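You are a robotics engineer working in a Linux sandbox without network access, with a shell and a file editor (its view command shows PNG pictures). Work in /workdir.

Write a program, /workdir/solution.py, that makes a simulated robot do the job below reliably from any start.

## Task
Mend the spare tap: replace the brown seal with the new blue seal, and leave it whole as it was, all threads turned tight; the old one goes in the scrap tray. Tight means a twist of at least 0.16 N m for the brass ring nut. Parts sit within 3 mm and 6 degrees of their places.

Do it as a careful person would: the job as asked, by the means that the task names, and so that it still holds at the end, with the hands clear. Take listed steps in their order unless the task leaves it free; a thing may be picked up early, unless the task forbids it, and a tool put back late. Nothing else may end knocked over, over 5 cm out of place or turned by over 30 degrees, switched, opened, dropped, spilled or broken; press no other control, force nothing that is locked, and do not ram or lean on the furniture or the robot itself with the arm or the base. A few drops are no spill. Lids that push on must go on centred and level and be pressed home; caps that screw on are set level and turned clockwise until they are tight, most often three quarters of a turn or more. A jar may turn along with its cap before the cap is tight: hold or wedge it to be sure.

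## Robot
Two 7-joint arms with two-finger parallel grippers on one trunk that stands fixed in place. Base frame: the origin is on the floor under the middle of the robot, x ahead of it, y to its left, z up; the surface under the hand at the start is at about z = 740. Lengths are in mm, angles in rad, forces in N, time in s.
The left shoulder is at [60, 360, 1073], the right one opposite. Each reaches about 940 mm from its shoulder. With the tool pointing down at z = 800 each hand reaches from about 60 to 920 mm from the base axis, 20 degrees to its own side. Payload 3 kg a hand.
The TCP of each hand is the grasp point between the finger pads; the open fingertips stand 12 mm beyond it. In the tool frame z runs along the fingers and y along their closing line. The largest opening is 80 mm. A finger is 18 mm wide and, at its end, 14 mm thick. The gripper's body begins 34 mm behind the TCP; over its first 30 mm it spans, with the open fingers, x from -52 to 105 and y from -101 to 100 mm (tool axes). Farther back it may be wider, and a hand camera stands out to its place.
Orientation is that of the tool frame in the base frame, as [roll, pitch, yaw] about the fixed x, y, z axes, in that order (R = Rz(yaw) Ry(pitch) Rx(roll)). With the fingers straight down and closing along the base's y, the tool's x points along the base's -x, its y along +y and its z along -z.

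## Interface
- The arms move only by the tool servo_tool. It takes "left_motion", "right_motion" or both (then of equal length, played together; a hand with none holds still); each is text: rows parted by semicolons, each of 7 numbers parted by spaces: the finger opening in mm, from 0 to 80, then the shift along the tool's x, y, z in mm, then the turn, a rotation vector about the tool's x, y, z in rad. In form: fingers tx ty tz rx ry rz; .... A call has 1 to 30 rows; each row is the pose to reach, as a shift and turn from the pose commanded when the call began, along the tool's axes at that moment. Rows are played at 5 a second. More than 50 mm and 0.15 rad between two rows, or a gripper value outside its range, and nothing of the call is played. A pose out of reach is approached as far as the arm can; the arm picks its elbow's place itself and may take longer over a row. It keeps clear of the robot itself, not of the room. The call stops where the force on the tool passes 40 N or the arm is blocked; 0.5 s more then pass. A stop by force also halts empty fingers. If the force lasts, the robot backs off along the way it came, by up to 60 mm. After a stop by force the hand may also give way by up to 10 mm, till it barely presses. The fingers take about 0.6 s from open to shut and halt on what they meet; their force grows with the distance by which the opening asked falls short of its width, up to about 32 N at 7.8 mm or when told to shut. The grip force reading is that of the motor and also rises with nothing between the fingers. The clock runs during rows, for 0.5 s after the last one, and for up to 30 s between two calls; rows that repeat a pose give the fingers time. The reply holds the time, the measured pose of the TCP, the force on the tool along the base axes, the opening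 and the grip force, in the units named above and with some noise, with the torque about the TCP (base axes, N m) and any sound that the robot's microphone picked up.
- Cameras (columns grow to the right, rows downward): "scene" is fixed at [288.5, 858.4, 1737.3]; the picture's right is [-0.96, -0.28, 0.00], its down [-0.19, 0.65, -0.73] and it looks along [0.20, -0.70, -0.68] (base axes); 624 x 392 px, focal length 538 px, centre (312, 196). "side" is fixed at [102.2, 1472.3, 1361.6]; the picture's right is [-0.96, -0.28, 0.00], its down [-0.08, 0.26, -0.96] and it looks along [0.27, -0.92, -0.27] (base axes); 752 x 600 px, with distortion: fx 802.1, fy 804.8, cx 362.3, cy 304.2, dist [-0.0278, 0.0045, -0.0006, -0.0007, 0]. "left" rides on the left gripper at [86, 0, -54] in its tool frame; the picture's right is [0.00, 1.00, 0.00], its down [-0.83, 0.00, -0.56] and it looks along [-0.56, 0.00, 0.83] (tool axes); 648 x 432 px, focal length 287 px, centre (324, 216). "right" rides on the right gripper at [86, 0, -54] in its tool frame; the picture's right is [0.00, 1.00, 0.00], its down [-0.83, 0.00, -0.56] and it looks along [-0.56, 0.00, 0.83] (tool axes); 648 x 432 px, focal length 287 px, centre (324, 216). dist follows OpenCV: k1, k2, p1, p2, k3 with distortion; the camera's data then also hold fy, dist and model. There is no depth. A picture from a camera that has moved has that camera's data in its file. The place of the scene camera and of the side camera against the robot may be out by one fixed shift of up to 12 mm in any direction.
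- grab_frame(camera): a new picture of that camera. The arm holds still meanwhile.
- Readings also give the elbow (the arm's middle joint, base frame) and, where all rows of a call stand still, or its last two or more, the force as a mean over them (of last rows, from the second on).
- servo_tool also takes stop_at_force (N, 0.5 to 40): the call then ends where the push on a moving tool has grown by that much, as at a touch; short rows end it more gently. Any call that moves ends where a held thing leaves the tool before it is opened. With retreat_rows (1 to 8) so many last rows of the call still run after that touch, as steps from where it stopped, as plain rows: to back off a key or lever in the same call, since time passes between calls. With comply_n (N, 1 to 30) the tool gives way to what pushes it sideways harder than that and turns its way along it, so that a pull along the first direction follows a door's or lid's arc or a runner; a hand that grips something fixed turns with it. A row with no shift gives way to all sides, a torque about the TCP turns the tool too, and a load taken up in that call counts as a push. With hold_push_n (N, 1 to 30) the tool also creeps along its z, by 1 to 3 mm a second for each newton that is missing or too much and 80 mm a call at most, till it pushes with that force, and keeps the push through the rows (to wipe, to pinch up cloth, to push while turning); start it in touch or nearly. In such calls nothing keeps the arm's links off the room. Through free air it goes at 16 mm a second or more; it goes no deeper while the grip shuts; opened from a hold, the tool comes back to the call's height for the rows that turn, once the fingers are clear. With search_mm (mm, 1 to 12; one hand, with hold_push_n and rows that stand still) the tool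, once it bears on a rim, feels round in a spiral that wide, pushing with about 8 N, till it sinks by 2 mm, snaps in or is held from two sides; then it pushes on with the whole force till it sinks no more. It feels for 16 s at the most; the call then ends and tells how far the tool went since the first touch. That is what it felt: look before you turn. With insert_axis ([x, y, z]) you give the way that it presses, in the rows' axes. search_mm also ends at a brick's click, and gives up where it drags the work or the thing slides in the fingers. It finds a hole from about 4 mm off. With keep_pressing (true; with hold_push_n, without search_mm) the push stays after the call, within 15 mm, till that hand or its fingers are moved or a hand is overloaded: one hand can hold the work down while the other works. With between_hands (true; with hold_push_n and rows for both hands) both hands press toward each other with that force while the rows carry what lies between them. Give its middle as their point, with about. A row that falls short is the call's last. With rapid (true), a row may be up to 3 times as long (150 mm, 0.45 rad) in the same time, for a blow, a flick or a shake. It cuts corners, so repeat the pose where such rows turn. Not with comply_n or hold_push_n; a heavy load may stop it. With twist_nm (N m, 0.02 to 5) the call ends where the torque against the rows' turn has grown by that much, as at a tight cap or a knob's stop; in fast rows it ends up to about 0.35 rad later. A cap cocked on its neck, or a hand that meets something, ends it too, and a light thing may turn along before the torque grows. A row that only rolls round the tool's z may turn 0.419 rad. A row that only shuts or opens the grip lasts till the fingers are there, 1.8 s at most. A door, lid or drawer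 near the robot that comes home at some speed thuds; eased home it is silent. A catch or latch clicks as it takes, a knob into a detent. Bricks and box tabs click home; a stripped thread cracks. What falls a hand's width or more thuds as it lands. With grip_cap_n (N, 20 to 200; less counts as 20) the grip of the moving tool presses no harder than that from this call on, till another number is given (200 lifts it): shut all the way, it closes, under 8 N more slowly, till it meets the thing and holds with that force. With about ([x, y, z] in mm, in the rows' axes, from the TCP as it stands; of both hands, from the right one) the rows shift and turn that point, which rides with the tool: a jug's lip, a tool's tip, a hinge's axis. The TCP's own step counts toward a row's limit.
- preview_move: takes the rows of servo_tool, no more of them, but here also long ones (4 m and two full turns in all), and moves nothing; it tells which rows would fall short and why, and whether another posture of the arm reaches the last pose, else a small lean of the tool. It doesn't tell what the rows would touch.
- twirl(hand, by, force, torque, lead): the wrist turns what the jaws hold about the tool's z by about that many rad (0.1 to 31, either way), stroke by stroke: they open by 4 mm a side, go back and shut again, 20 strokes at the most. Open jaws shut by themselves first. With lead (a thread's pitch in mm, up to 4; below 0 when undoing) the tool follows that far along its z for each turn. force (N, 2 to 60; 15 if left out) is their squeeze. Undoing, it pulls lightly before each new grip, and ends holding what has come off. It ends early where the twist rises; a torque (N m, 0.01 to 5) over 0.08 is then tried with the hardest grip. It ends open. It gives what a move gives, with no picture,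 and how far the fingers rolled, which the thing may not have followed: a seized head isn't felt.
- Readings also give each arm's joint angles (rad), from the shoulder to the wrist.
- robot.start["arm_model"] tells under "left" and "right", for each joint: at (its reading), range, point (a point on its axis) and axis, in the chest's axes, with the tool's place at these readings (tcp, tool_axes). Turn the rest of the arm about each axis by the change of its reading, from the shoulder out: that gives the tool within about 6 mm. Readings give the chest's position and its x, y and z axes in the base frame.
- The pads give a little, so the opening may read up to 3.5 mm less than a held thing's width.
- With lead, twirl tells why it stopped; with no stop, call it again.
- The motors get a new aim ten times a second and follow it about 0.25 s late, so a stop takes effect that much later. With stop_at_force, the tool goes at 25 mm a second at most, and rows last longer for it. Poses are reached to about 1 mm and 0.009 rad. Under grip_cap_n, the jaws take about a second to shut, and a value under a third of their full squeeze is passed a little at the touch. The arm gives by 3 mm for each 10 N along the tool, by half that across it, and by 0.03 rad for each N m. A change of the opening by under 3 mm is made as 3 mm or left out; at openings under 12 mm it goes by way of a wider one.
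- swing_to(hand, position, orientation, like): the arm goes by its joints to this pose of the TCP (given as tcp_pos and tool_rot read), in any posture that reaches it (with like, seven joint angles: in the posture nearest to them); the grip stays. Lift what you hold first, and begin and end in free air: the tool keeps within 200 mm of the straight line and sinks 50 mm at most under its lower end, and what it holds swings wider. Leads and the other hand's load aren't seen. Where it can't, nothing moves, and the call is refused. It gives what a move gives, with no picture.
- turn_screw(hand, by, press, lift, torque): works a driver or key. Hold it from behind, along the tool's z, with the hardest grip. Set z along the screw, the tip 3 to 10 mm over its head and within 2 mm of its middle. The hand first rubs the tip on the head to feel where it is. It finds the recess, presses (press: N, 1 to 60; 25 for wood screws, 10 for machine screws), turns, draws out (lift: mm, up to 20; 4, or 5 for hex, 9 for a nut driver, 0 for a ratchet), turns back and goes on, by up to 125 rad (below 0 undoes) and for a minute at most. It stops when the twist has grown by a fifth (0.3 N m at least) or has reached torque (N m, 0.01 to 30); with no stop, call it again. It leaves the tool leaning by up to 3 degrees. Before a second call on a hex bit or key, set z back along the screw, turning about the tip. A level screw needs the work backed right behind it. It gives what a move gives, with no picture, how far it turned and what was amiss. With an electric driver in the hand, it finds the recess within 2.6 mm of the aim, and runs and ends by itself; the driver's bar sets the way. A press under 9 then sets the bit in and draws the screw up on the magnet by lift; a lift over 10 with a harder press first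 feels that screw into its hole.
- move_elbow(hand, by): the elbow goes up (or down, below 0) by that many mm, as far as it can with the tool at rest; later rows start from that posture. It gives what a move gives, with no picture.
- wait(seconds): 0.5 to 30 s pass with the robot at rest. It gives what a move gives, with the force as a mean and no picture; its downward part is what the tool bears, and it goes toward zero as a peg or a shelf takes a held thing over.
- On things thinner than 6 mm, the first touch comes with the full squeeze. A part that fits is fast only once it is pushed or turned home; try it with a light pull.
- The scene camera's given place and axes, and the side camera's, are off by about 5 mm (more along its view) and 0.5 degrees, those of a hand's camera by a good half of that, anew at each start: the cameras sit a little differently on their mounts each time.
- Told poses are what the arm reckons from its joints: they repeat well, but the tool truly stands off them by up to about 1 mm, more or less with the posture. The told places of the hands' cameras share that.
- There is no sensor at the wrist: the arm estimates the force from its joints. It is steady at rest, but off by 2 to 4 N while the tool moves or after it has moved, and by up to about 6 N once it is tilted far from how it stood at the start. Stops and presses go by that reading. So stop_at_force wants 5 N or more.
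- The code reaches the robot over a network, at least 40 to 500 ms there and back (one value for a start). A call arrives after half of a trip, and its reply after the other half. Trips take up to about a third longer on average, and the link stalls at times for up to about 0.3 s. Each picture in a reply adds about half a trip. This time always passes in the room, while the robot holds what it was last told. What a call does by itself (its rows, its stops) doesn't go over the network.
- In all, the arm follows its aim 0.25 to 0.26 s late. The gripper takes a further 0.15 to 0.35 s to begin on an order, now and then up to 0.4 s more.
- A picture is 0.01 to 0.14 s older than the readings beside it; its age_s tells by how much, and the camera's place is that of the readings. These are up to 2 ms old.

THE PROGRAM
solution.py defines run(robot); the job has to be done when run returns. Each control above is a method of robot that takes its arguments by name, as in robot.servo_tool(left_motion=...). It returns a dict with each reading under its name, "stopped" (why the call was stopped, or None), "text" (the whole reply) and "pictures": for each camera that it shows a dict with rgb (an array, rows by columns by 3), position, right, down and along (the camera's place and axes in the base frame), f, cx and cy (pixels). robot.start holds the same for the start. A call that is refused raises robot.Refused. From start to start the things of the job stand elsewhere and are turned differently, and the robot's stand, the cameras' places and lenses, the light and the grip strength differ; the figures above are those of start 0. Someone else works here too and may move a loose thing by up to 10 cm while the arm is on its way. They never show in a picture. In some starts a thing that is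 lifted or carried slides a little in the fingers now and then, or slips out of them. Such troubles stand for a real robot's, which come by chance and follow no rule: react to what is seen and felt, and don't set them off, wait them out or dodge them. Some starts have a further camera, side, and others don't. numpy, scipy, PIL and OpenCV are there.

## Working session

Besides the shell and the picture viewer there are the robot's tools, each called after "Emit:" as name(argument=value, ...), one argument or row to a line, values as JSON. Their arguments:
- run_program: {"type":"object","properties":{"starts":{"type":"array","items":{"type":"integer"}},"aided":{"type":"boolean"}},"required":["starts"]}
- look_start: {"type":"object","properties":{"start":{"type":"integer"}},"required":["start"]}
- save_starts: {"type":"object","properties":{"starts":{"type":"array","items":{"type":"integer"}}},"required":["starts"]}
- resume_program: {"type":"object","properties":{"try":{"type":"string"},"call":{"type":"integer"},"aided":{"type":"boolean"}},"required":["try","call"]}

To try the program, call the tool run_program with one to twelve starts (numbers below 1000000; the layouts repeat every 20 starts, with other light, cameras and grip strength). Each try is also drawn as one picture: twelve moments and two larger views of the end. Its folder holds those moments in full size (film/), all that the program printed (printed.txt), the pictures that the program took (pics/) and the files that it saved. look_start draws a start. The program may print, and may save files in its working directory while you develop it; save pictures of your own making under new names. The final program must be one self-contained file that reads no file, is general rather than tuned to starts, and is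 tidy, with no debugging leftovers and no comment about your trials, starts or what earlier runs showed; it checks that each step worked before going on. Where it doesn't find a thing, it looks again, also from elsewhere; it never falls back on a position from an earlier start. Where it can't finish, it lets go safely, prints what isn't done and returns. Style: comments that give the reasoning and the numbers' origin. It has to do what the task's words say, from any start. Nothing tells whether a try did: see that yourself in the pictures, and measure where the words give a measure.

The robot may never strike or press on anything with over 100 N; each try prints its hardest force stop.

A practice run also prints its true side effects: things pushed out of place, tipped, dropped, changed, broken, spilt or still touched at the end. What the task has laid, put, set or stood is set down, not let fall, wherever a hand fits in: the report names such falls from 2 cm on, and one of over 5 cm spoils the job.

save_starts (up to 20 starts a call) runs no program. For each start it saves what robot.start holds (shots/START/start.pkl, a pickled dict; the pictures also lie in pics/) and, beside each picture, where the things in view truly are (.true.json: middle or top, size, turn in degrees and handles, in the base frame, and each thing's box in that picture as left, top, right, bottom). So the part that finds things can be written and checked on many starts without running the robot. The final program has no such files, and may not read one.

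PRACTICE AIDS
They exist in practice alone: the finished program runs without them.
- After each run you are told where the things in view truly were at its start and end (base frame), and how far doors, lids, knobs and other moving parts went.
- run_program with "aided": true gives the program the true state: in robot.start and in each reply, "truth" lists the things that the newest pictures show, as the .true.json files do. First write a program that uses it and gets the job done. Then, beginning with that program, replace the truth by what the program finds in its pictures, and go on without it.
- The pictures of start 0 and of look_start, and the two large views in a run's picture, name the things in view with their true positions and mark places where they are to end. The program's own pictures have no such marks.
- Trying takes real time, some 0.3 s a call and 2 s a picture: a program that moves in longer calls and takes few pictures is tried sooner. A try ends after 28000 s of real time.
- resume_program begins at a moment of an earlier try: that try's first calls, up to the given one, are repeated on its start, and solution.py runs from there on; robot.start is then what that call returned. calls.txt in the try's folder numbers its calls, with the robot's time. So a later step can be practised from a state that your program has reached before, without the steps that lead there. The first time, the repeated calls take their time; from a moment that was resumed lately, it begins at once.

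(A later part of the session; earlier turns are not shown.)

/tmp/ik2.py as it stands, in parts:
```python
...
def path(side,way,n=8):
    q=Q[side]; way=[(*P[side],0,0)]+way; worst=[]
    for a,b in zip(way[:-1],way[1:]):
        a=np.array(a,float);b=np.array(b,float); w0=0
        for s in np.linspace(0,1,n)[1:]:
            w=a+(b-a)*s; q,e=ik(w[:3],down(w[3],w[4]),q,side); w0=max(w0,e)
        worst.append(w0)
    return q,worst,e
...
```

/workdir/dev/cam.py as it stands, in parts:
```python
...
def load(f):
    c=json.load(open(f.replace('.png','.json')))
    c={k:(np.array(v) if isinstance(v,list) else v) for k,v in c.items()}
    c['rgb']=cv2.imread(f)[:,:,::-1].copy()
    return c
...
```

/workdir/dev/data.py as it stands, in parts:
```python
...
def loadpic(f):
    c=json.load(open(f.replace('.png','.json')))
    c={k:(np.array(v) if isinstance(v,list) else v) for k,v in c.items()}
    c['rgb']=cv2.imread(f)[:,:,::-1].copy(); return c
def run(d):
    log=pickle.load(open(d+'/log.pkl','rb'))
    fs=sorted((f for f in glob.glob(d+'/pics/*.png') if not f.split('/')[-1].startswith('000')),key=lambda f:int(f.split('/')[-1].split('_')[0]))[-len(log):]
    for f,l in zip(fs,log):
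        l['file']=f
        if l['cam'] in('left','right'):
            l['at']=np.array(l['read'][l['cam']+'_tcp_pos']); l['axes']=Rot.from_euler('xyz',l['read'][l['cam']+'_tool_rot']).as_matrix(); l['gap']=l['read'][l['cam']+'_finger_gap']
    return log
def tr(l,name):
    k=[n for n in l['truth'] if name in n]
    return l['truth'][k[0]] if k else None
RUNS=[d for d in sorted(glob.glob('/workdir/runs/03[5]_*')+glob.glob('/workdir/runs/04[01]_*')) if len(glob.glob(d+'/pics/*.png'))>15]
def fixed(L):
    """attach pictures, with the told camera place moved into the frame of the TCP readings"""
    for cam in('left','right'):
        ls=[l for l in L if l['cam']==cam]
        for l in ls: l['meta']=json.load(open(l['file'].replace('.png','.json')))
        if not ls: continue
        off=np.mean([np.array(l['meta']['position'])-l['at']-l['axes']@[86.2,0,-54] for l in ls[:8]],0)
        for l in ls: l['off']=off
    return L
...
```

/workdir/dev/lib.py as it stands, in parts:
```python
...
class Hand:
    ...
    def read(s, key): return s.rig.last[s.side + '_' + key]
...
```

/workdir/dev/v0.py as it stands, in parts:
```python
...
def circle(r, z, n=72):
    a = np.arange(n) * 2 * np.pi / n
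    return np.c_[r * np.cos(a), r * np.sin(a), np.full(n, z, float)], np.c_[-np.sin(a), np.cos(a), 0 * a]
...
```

View /tmp/m.png

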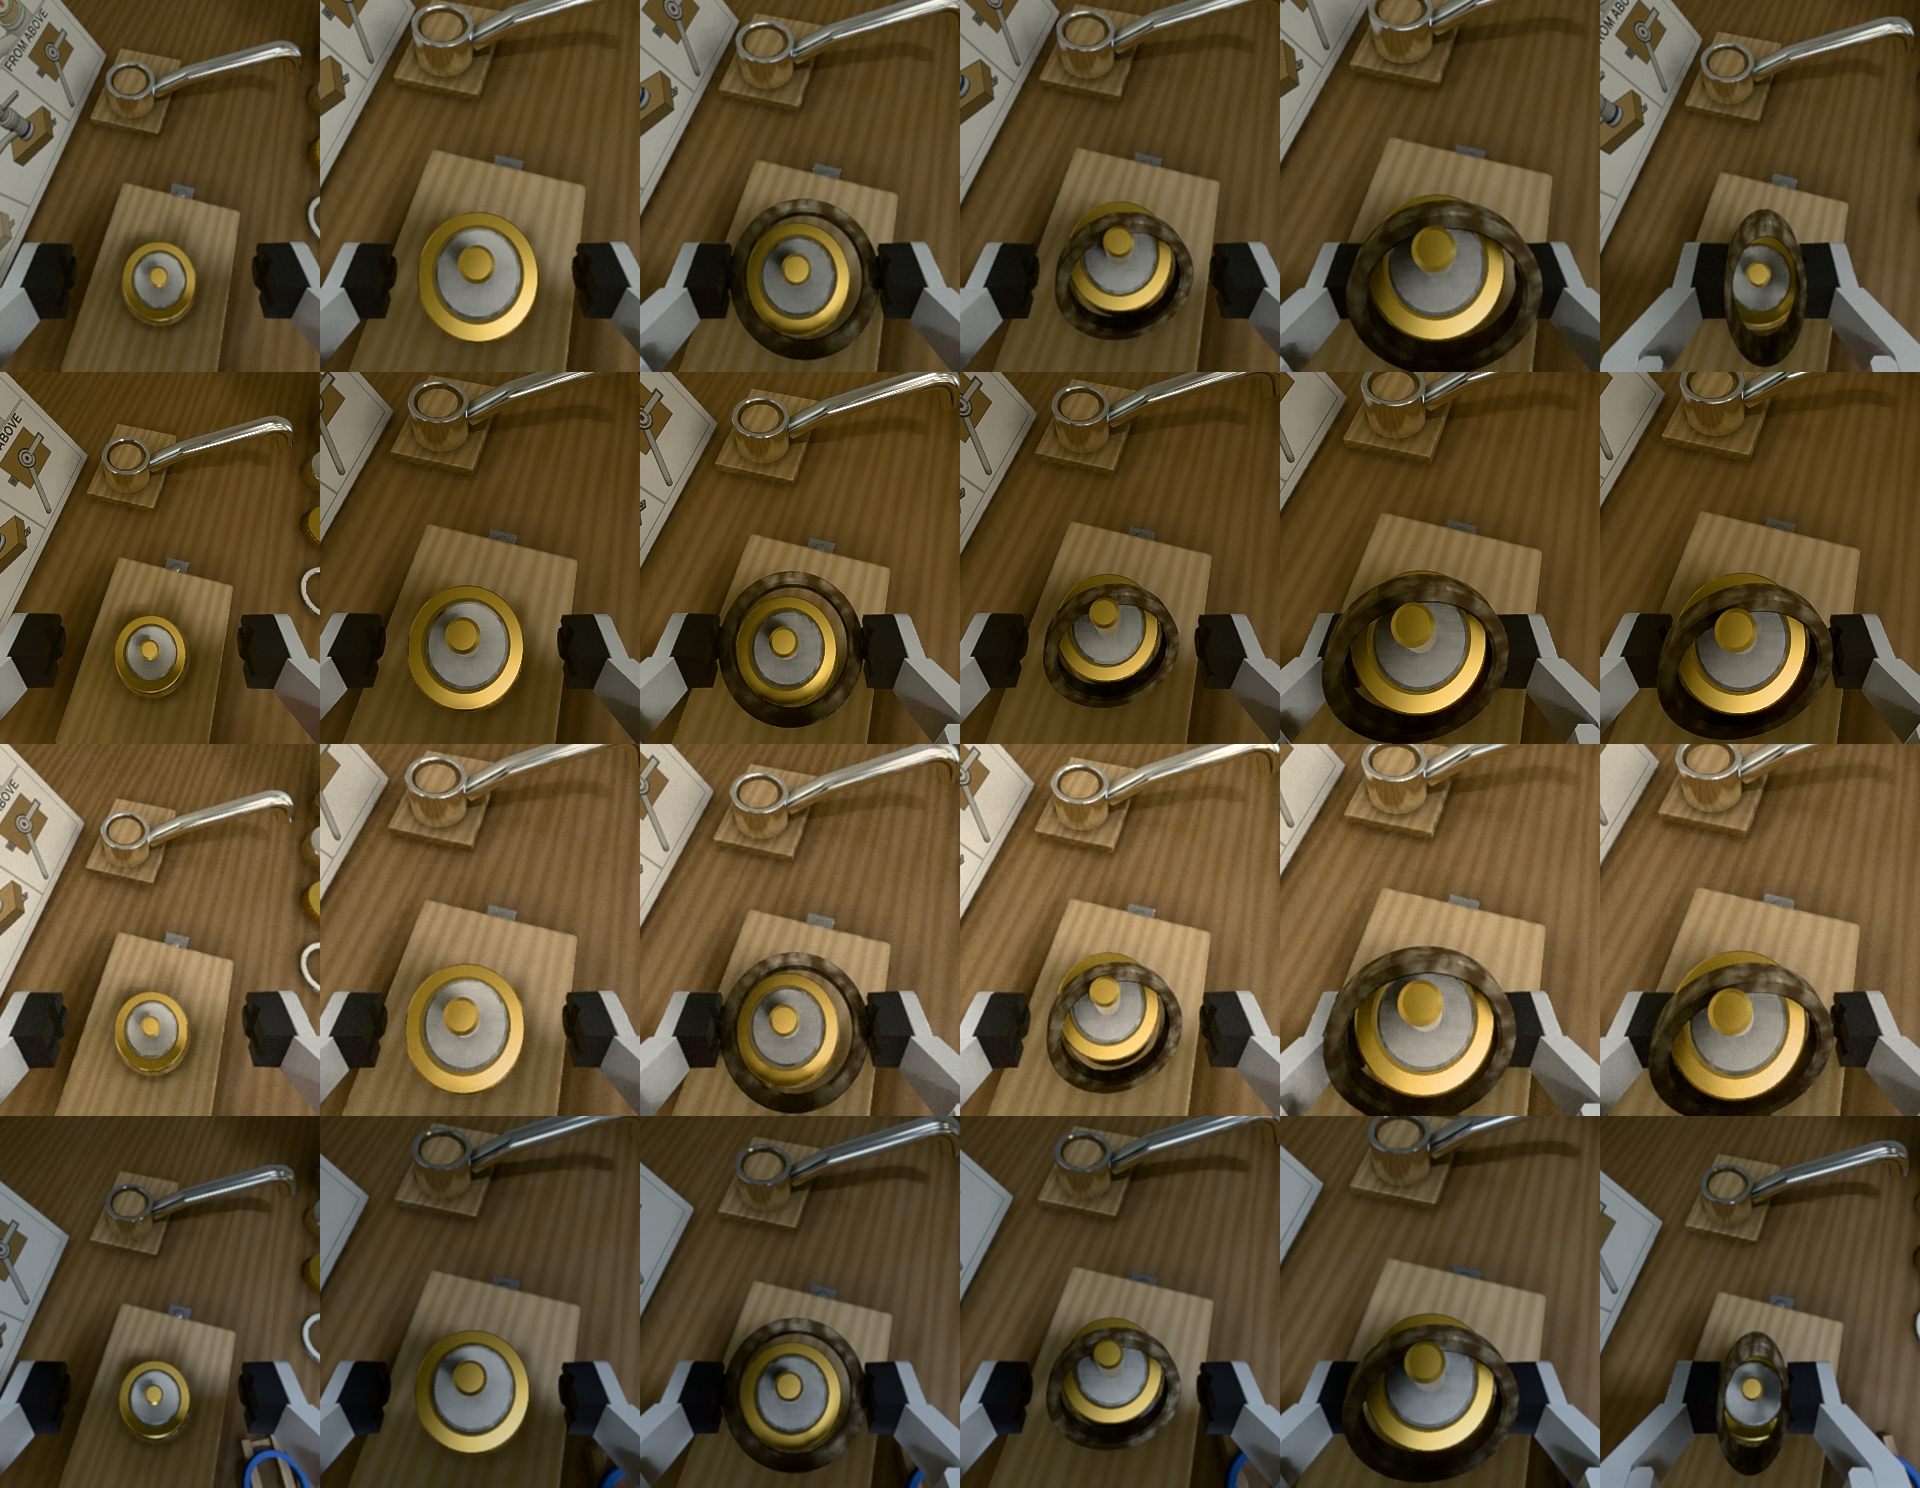

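```bash
cd /workdir && cat > src/b_vision.py <<'E'
# --------------------------------------------------------------------------
# Vision: every part is round, so it is found by fitting its circular edges.
# --------------------------------------------------------------------------

class View:
    """One picture of a hand camera, with the camera's corrected pose."""

    def __init__(self, picture, shift, mount):
        self.rgb = np.asarray(picture['rgb'], np.float32)
        self.focal = float(picture['f'])
        self.centre = np.array([picture['cx'], picture['cy']]) - 0.5
        self.told_eye = np.array(picture['position'], float)
        self.told_frame = np.array([picture[k] for k in ('right', 'down', 'along')], float)
        self.fields = {}
        self.place(shift, mount)

    def place(self, shift, mount):
        """shift: told camera place against the TCP readings (base axes);
        mount: how the camera sits off its mount (3 mm values, 3 rad values)."""
        self.eye = self.told_eye - shift + mount[:3] @ self.told_frame
        self.frame = Rotation.from_rotvec(mount[3:]).as_matrix().T @ self.told_frame

    def project(self, points):
        local = (np.asarray(points, float) - self.eye) @ self.frame.T
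        return self.centre + self.focal * local[..., :2] / np.maximum(local[..., 2:], 1.0)

    def on_level(self, pixels, z):
        """Where the rays of these pixels meet the height z."""
        flat = (np.asarray(pixels, float) - self.centre) / self.focal
        rays = flat @ self.frame[:2] + self.frame[2]
        return self.eye + rays * (z - self.eye[2]) / np.minimum(rays[..., 2:], -1e-3)

    def shows(self, points):
        pixels = self.project(points)
        return np.all((pixels > 1) & (pixels < np.array(self.rgb.shape[1::-1]) - 2), axis=-1)

    def edges(self, blur):
        """Colour gradient as (cos 2a, sin 2a, 1) * strength, so that its sign does not matter."""
        if blur not in self.fields:
            soft = cv2.GaussianBlur(np.sqrt(self.rgb + 8), (0, 0), blur)
            gx, gy = cv2.Sobel(soft, -1, 1, 0) / 8, cv2.Sobel(soft, -1, 0, 1) / 8
            xx, yy, xy = (gx * gx).mean(2), (gy * gy).mean(2), (gx * gy).mean(2)
            self.fields[blur] = np.dstack([xx - yy, 2 * xy, xx + yy])
        return self.fields[blur]

    def crossing(self, points, tangents):
        """Pixels of points on an edge, and the edge's normals in the picture."""
        pixels = self.project(points)
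        along = self.project(points + 0.1 * tangents) - pixels
        along /= np.linalg.norm(along, axis=-1, keepdims=True) + 1e-9
        return pixels, along[..., ::-1] * [1, -1]

    def support(self, points, tangents, blur=FINE, floor=EDGE_FLOOR):
        """Per point: 1 on a clear edge of the right direction, 0 on a blank, -1 on one across."""
        pixels, normals = self.crossing(points, tangents)
        field = sample(self.edges(blur), pixels)
        return across(field, normals) / (field[..., 2] + floor ** 2)

    def nearest_edge(self, pixels, normals, reach):
        """Per point: the distance in pixels to the best edge along its normal, and its merit."""
        steps = np.arange(-reach - 0.5, reach + 0.6, 0.5)
        field = sample(self.edges(FINE), pixels[:, None] + steps[:, None] * normals[:, None])
        power = np.sqrt(np.maximum(across(field, normals[:, None]), 0))
        before, here, after = power[:, :-2], power[:, 1:-1], power[:, 2:]
        merit = ((here >= before) & (here > after)) * here / (here + EDGE_FLOOR)
        merit /= 1 + (steps[1:-1] / reach) ** 2
        vertex = 0.25 * (before - after) / np.minimum(before - 2 * here + after, -1e-6)
        best = np.arange(len(merit)), merit.argmax(1)
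        return steps[1:-1][best[1]] + np.clip(vertex[best], -0.25, 0.25), merit[best]

    def colour(self, points):
        return np.median(sample(self.rgb, self.project(points[self.shows(points)])), axis=0)


def sample(image, pixels):
    """Bilinear look-up for any array of pixels (remap wants them as a small 2-D grid)."""
    flat = pixels.reshape(-1, 2).astype(np.float32)
    grid = np.vstack([flat, np.zeros((1024 - len(flat) % 1024, 2), np.float32)])
    values = cv2.remap(image, grid.reshape(-1, 1024, 2), None, cv2.INTER_LINEAR)
    return values.reshape(-1, image.shape[2])[:len(flat)].reshape(*pixels.shape[:-1], -1)


def across(field, normals):
    nx, ny = normals[..., 0], normals[..., 1]
    return field[..., 0] * (nx * nx - ny * ny) + field[..., 1] * 2 * nx * ny


def outline(shape, base, axis, eye):
    """Points (from base) and tangents on the circles of a shape that face the eye."""
    near = unit(np.cross(axis, np.cross(eye - base, axis)) + 1e-6 * np.cross(axis, [0.6, 0.8, 0]))
    side = np.cross(axis, near)
    points, tangents = [], []
    for radius, height, first, last in shape:
        count = max(3, round((last - first) / 180 * (8 + 0.8 * radius)))
        half = np.radians(first + (last - first) * (np.arange(count) + 0.5) / count)
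        angle = np.r_[half, -half][:, None]
        points.append(radius * (np.cos(angle) * near + np.sin(angle) * side) + height * axis)
        tangents.append(np.cos(angle) * side - np.sin(angle) * near)
    return np.vstack(points), np.vstack(tangents)


Pose = namedtuple('Pose', 'base axis score')      # middle of the underside, axis, edge support


def fit(views, shape, base, spread, axis=UP, frame=np.eye(3)):
    """Fit a shape to one or more views.

    spread holds five half-ranges: shifts along the columns of frame (mm) and tilts about its
    first two columns (degrees). A grid over them finds the likely poses, the best few are
    drawn onto the edges by least squares, and the one with most support is returned.
    """
    base, spread = np.array(base, float), np.array(spread, float)
    models = [(view, *outline(shape, base, axis, view.eye)) for view in views]
    pivot = axis * np.mean([circle[1] for circle in shape])

    def moved(states, points, shift=True):
        states = np.atleast_2d(states)
        turns = Rotation.from_rotvec(np.radians(states[:, 3:]) @ frame[:, :2].T).as_matrix()
        if not shift:
            return points @ turns.transpose(0, 2, 1)
        return ((points - pivot) @ turns.transpose(0, 2, 1) + pivot + base
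                + (states[:, :3] @ frame.T)[:, None])

    def support(states, blur, floor, every=1):
        total = 0
        for view, points, tangents in models:
            where = moved(states, points[::every])
            marks = view.support(where, moved(states, tangents[::every], False), blur, floor)
            total += marks.sum(1) / np.maximum(view.shows(where).sum(1), 0.7 * where.shape[1])
        return total / len(models)

    def slopes(view, points, tangents, state):
        pixels, normals = view.crossing(moved(state, points)[0], moved(state, tangents, False)[0])
        motion = view.project(moved(state + 0.1 * np.eye(5), points)) - pixels
        return pixels, normals, 10 * (motion * normals).sum(-1).T

    def refine(state):
        stiffness = np.diag(1 / np.maximum(spread, 1e-3) ** 2)
        for reach in (3, 2, 1.5, 1.5):
            rows = []
            for view, points, tangents in models:
                pixels, normals, slope = slopes(view, points, tangents, state)
                rows.append(np.column_stack([slope, *view.nearest_edge(pixels, normals, reach)]))
            rows = np.vstack(rows)
            slope, miss, merit, step = rows[:, :5], rows[:, 5], rows[:, 6], np.zeros(5)
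            for _ in range(4):
                weight = 0.3 * merit / (1 + ((miss - slope @ step) / 0.8) ** 2)
                step = np.linalg.solve(slope.T @ (slope * weight[:, None]) + stiffness,
                                       slope.T @ (weight * miss) - stiffness @ state)
            state = state + step
        return state

    # Grid steps move the outline by about 2 px, the width of a blurred edge.
    speed = np.max([np.sqrt((slopes(*m, np.zeros(5))[2] ** 2).mean(0)) for m in models], axis=0)
    steps = spread * speed / 2.0
    while np.prod(2 * np.round(steps) + 1) > GRID_LIMIT:
        steps *= 0.93
    ticks = [np.linspace(-s, s, 2 * n + 1) if n else [0.0]
             for s, n in zip(spread, np.round(steps).astype(int))]
    grid = np.stack(np.meshgrid(*ticks, indexing='ij'), -1)
    states = grid.reshape(-1, 5)
    scores = np.concatenate([support(states[k:k + 4000], COARSE, EDGE_FLOOR / 2, 2)
                             for k in range(0, len(states), 4000)]).reshape(grid.shape[:-1])
    peaks = np.flatnonzero(scores == ndimage.maximum_filter(scores, 3))
    peaks = peaks[np.argsort(-scores.ravel()[peaks])[:8]]
    states = np.array([refine(states[k]) for k in peaks])
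    scores = support(states, FINE, EDGE_FLOOR)
    state = states[scores.argmax()]
    return Pose(moved(state, np.zeros((1, 3)))[0, 0], moved(state, axis[None], False)[0, 0],
                scores.max())
E
cat > src/a_head.py <<'E'
from collections import namedtuple

import cv2
import numpy as np
from scipy import ndimage
from scipy.optimize import least_squares
from scipy.spatial.transform import Rotation

UP = np.array([0.0, 0.0, 1.0])
FINE, COARSE = 0.8, 1.6
EDGE_FLOOR = 0.3
GRID_LIMIT = 30000
def unit(v): return v / np.linalg.norm(v)
E
cat > dev/shapes.py <<'E'
SH=dict(
handle=[(5.75,28,0,180),(16,28,0,180),(19,24.75,30,180)],
dome=[(26,21.5,0,180),(7.5,24.4,0,180),(28.5,0,0,60)],
nut=[(24.5,17.2,0,180),(9,16.6,0,180),(24.8,0,0,60)],
slip=[(25,8,0,180),(21,8,0,180),(25.5,0.5,0,60),(21,0.5,130,180)],
blue=[(25.3,6.5,90,180),(21.3,7,0,90),(25.3,1.5,0,90),(21.3,1.5,90,180)],
swivel=[(25.5,36.5,0,180),(21.7,37,0,180),(20.7,36,0,180)],
post=[(14,0.9,0,180),(19.7,0,0,180),(4,27.9,0,180)],
)
SH['brown']=SH['blue']
HT=dict(handle=36,dome=24,nut=17,slip=8,blue=8,brown=8)
E
cat > dev/ev.py <<'E'
import sys,time; sys.path.insert(0,'/workdir/dev')
from data import *; from shapes import *
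exec(open('/workdir/src/a_head.py').read()+open('/workdir/src/b_vision.py').read())
cal=pickle.load(open('/workdir/dev/cal.pkl','rb'))
def hd(a): return np.array([np.cos(np.radians(a)),np.sin(np.radians(a)),0])
def true_base(l,name):
    t=tr(l,name+' seal' if name=='blue' else name)
    if t is None: return None
    c=np.array(t['centre'],float)
    if name=='handle': return c-37.2*hd(t['yaw'])-[0,0,18.3]
    if name=='swivel': return c-78.2*hd(t['yaw'])-[0,0,41]
    return c-[0,0,HT[name]/2]
LOGS={d:fixed(run(d)) for d in RUNS}
def items(name,tags):
    for d,L in LOGS.items():
        for l in L:
            k=l['tag'].split(':')
            if len(k)==2 and k[0].startswith(name) and k[1] in tags and true_base(l,name) is not None:
                yield d,l,View(loadpic(l['file']),l['off'],cal[d][0] if l['cam']=='right' else np.zeros(6))
def draw(v,shape,p,size=150,sc=2):
    P,T=outline(shape,p.base,p.axis,v.eye); px=v.project(p.base+P); c=px.mean(0).astype(int)
    im=cv2.resize(np.pad(v.rgb[:,:,::-1],((200,200),(200,200),(0,0)))[c[1]+200-size//2:c[1]+200+size//2,c[0]+200-size//2:c[0]+200+size//2].astype(np.uint8),None,fx=sc,fy=sc,interpolation=cv2.INTER_CUBIC)
    for q in px: cv2.circle(im,tuple(np.round((q-c+size//2+0.5)*sc-0.5).astype(int).tolist()),1,(0,255,0),-1)
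    return im
E
cat > /tmp/e.py <<'E'
exec(open('/workdir/dev/ev.py').read())
rng=np.random.default_rng(0); ims=[]
for name in ('handle','dome','nut','slip'):
    for tags,sp in ((('parked','near'),(8,8,0,0,0)),(('lifted','carried','hover'),(6,2,6,0,10))):
        E=[];t0=time.time();k=0
        for d,l,v in items(name,tags):
            b=true_base(l,name)
            if np.linalg.norm((b-l['at'])[:2])>20 or (sp[2] and l['gap']<20) or (sp[2]==0 and b[2]>745): continue
            if sp[2]==0: b[2]=740
            fr=l['axes'] if sp[2] else np.eye(3)
            p=fit([v],SH[name],b+fr@(rng.uniform(-.5,.5,3)*sp[:3]),sp,UP,fr)
            E.append(np.r_[l['axes'].T@(p.base-b),np.degrees(p.axis@l['axes'][:,0]),p.score]); k+=1
            if k in(1,5,9): ims.append(draw(v,SH[name],p,200,1.5))
        E=np.array(E); print(name,tags[0],len(E),'mean',E.mean(0),'sd',E.std(0),'min',E.min(0),'max',E.max(0),'%.2fs'%((time.time()-t0)/len(E)))
cv2.imwrite('/tmp/m.png',np.vstack([np.hstack(ims[i:i+6]) for i in range(0,24,6)]))
E
python3 /tmp/e.py
```

```text
handle parked 16 mean [-0.03  0.17 -0.    0.01  0.71] sd [0.52 0.51 0.   0.11 0.09] min [-0.89 -0.69 -0.01 -0.17  0.57] max [0.69 1.26 0.   0.23 0.87] 0.16s
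handle lifted 30 mean [ 0.07  0.16 -0.37  0.14  0.61] sd [1.03 0.49 0.82 1.02 0.05] min [-2.7  -0.55 -2.97 -0.91  0.46] max [1.87 1.5  1.13 4.02 0.7 ] 0.26s
dome parked 16 mean [-0.39  0.03 -0.    0.03  0.75] sd [0.58 0.61 0.   0.1  0.08] min [-1.3  -0.74 -0.   -0.11  0.57] max [0.64 1.48 0.   0.23 0.86] 0.08s
dome lifted 29 mean [-0.22  0.18 -0.11 -0.27  0.74] sd [0.82 0.53 0.69 0.27 0.07] min [-2.31 -0.74 -1.4  -1.11  0.62] max [1.09 1.84 1.82 0.18 0.87] 0.26s
nut parked 15 mean [-0.28  0.09  0.   -0.    0.72] sd [0.75 0.5  0.   0.13 0.07] min [-1.33 -0.5  -0.01 -0.29  0.58] max [1.61 1.31 0.   0.23 0.8 ] 0.08s
nut lifted 27 mean [-0.89  0.23  0.04  0.91  0.61] sd [0.91 0.61 0.66 0.85 0.07] min [-2.76 -0.82 -0.94 -0.54  0.5 ] max [0.65 2.1  1.63 2.72 0.73] 0.22s
slip parked 15 mean [-0.55  0.32  0.   -0.05  0.79] sd [0.52 0.57 0.   0.12 0.06] min [-1.33 -1.   -0.   -0.23  0.68] max [0.74 1.14 0.   0.23 0.89] 0.11s
slip lifted 29 mean [-0.92  0.38  0.41 -0.8   0.59] sd [1.25 0.57 1.25 2.09 0.09] min [-3.53 -0.56 -1.55 -9.2   0.37] max [2.5  1.89 3.37 0.99 0.71] 0.26s
```

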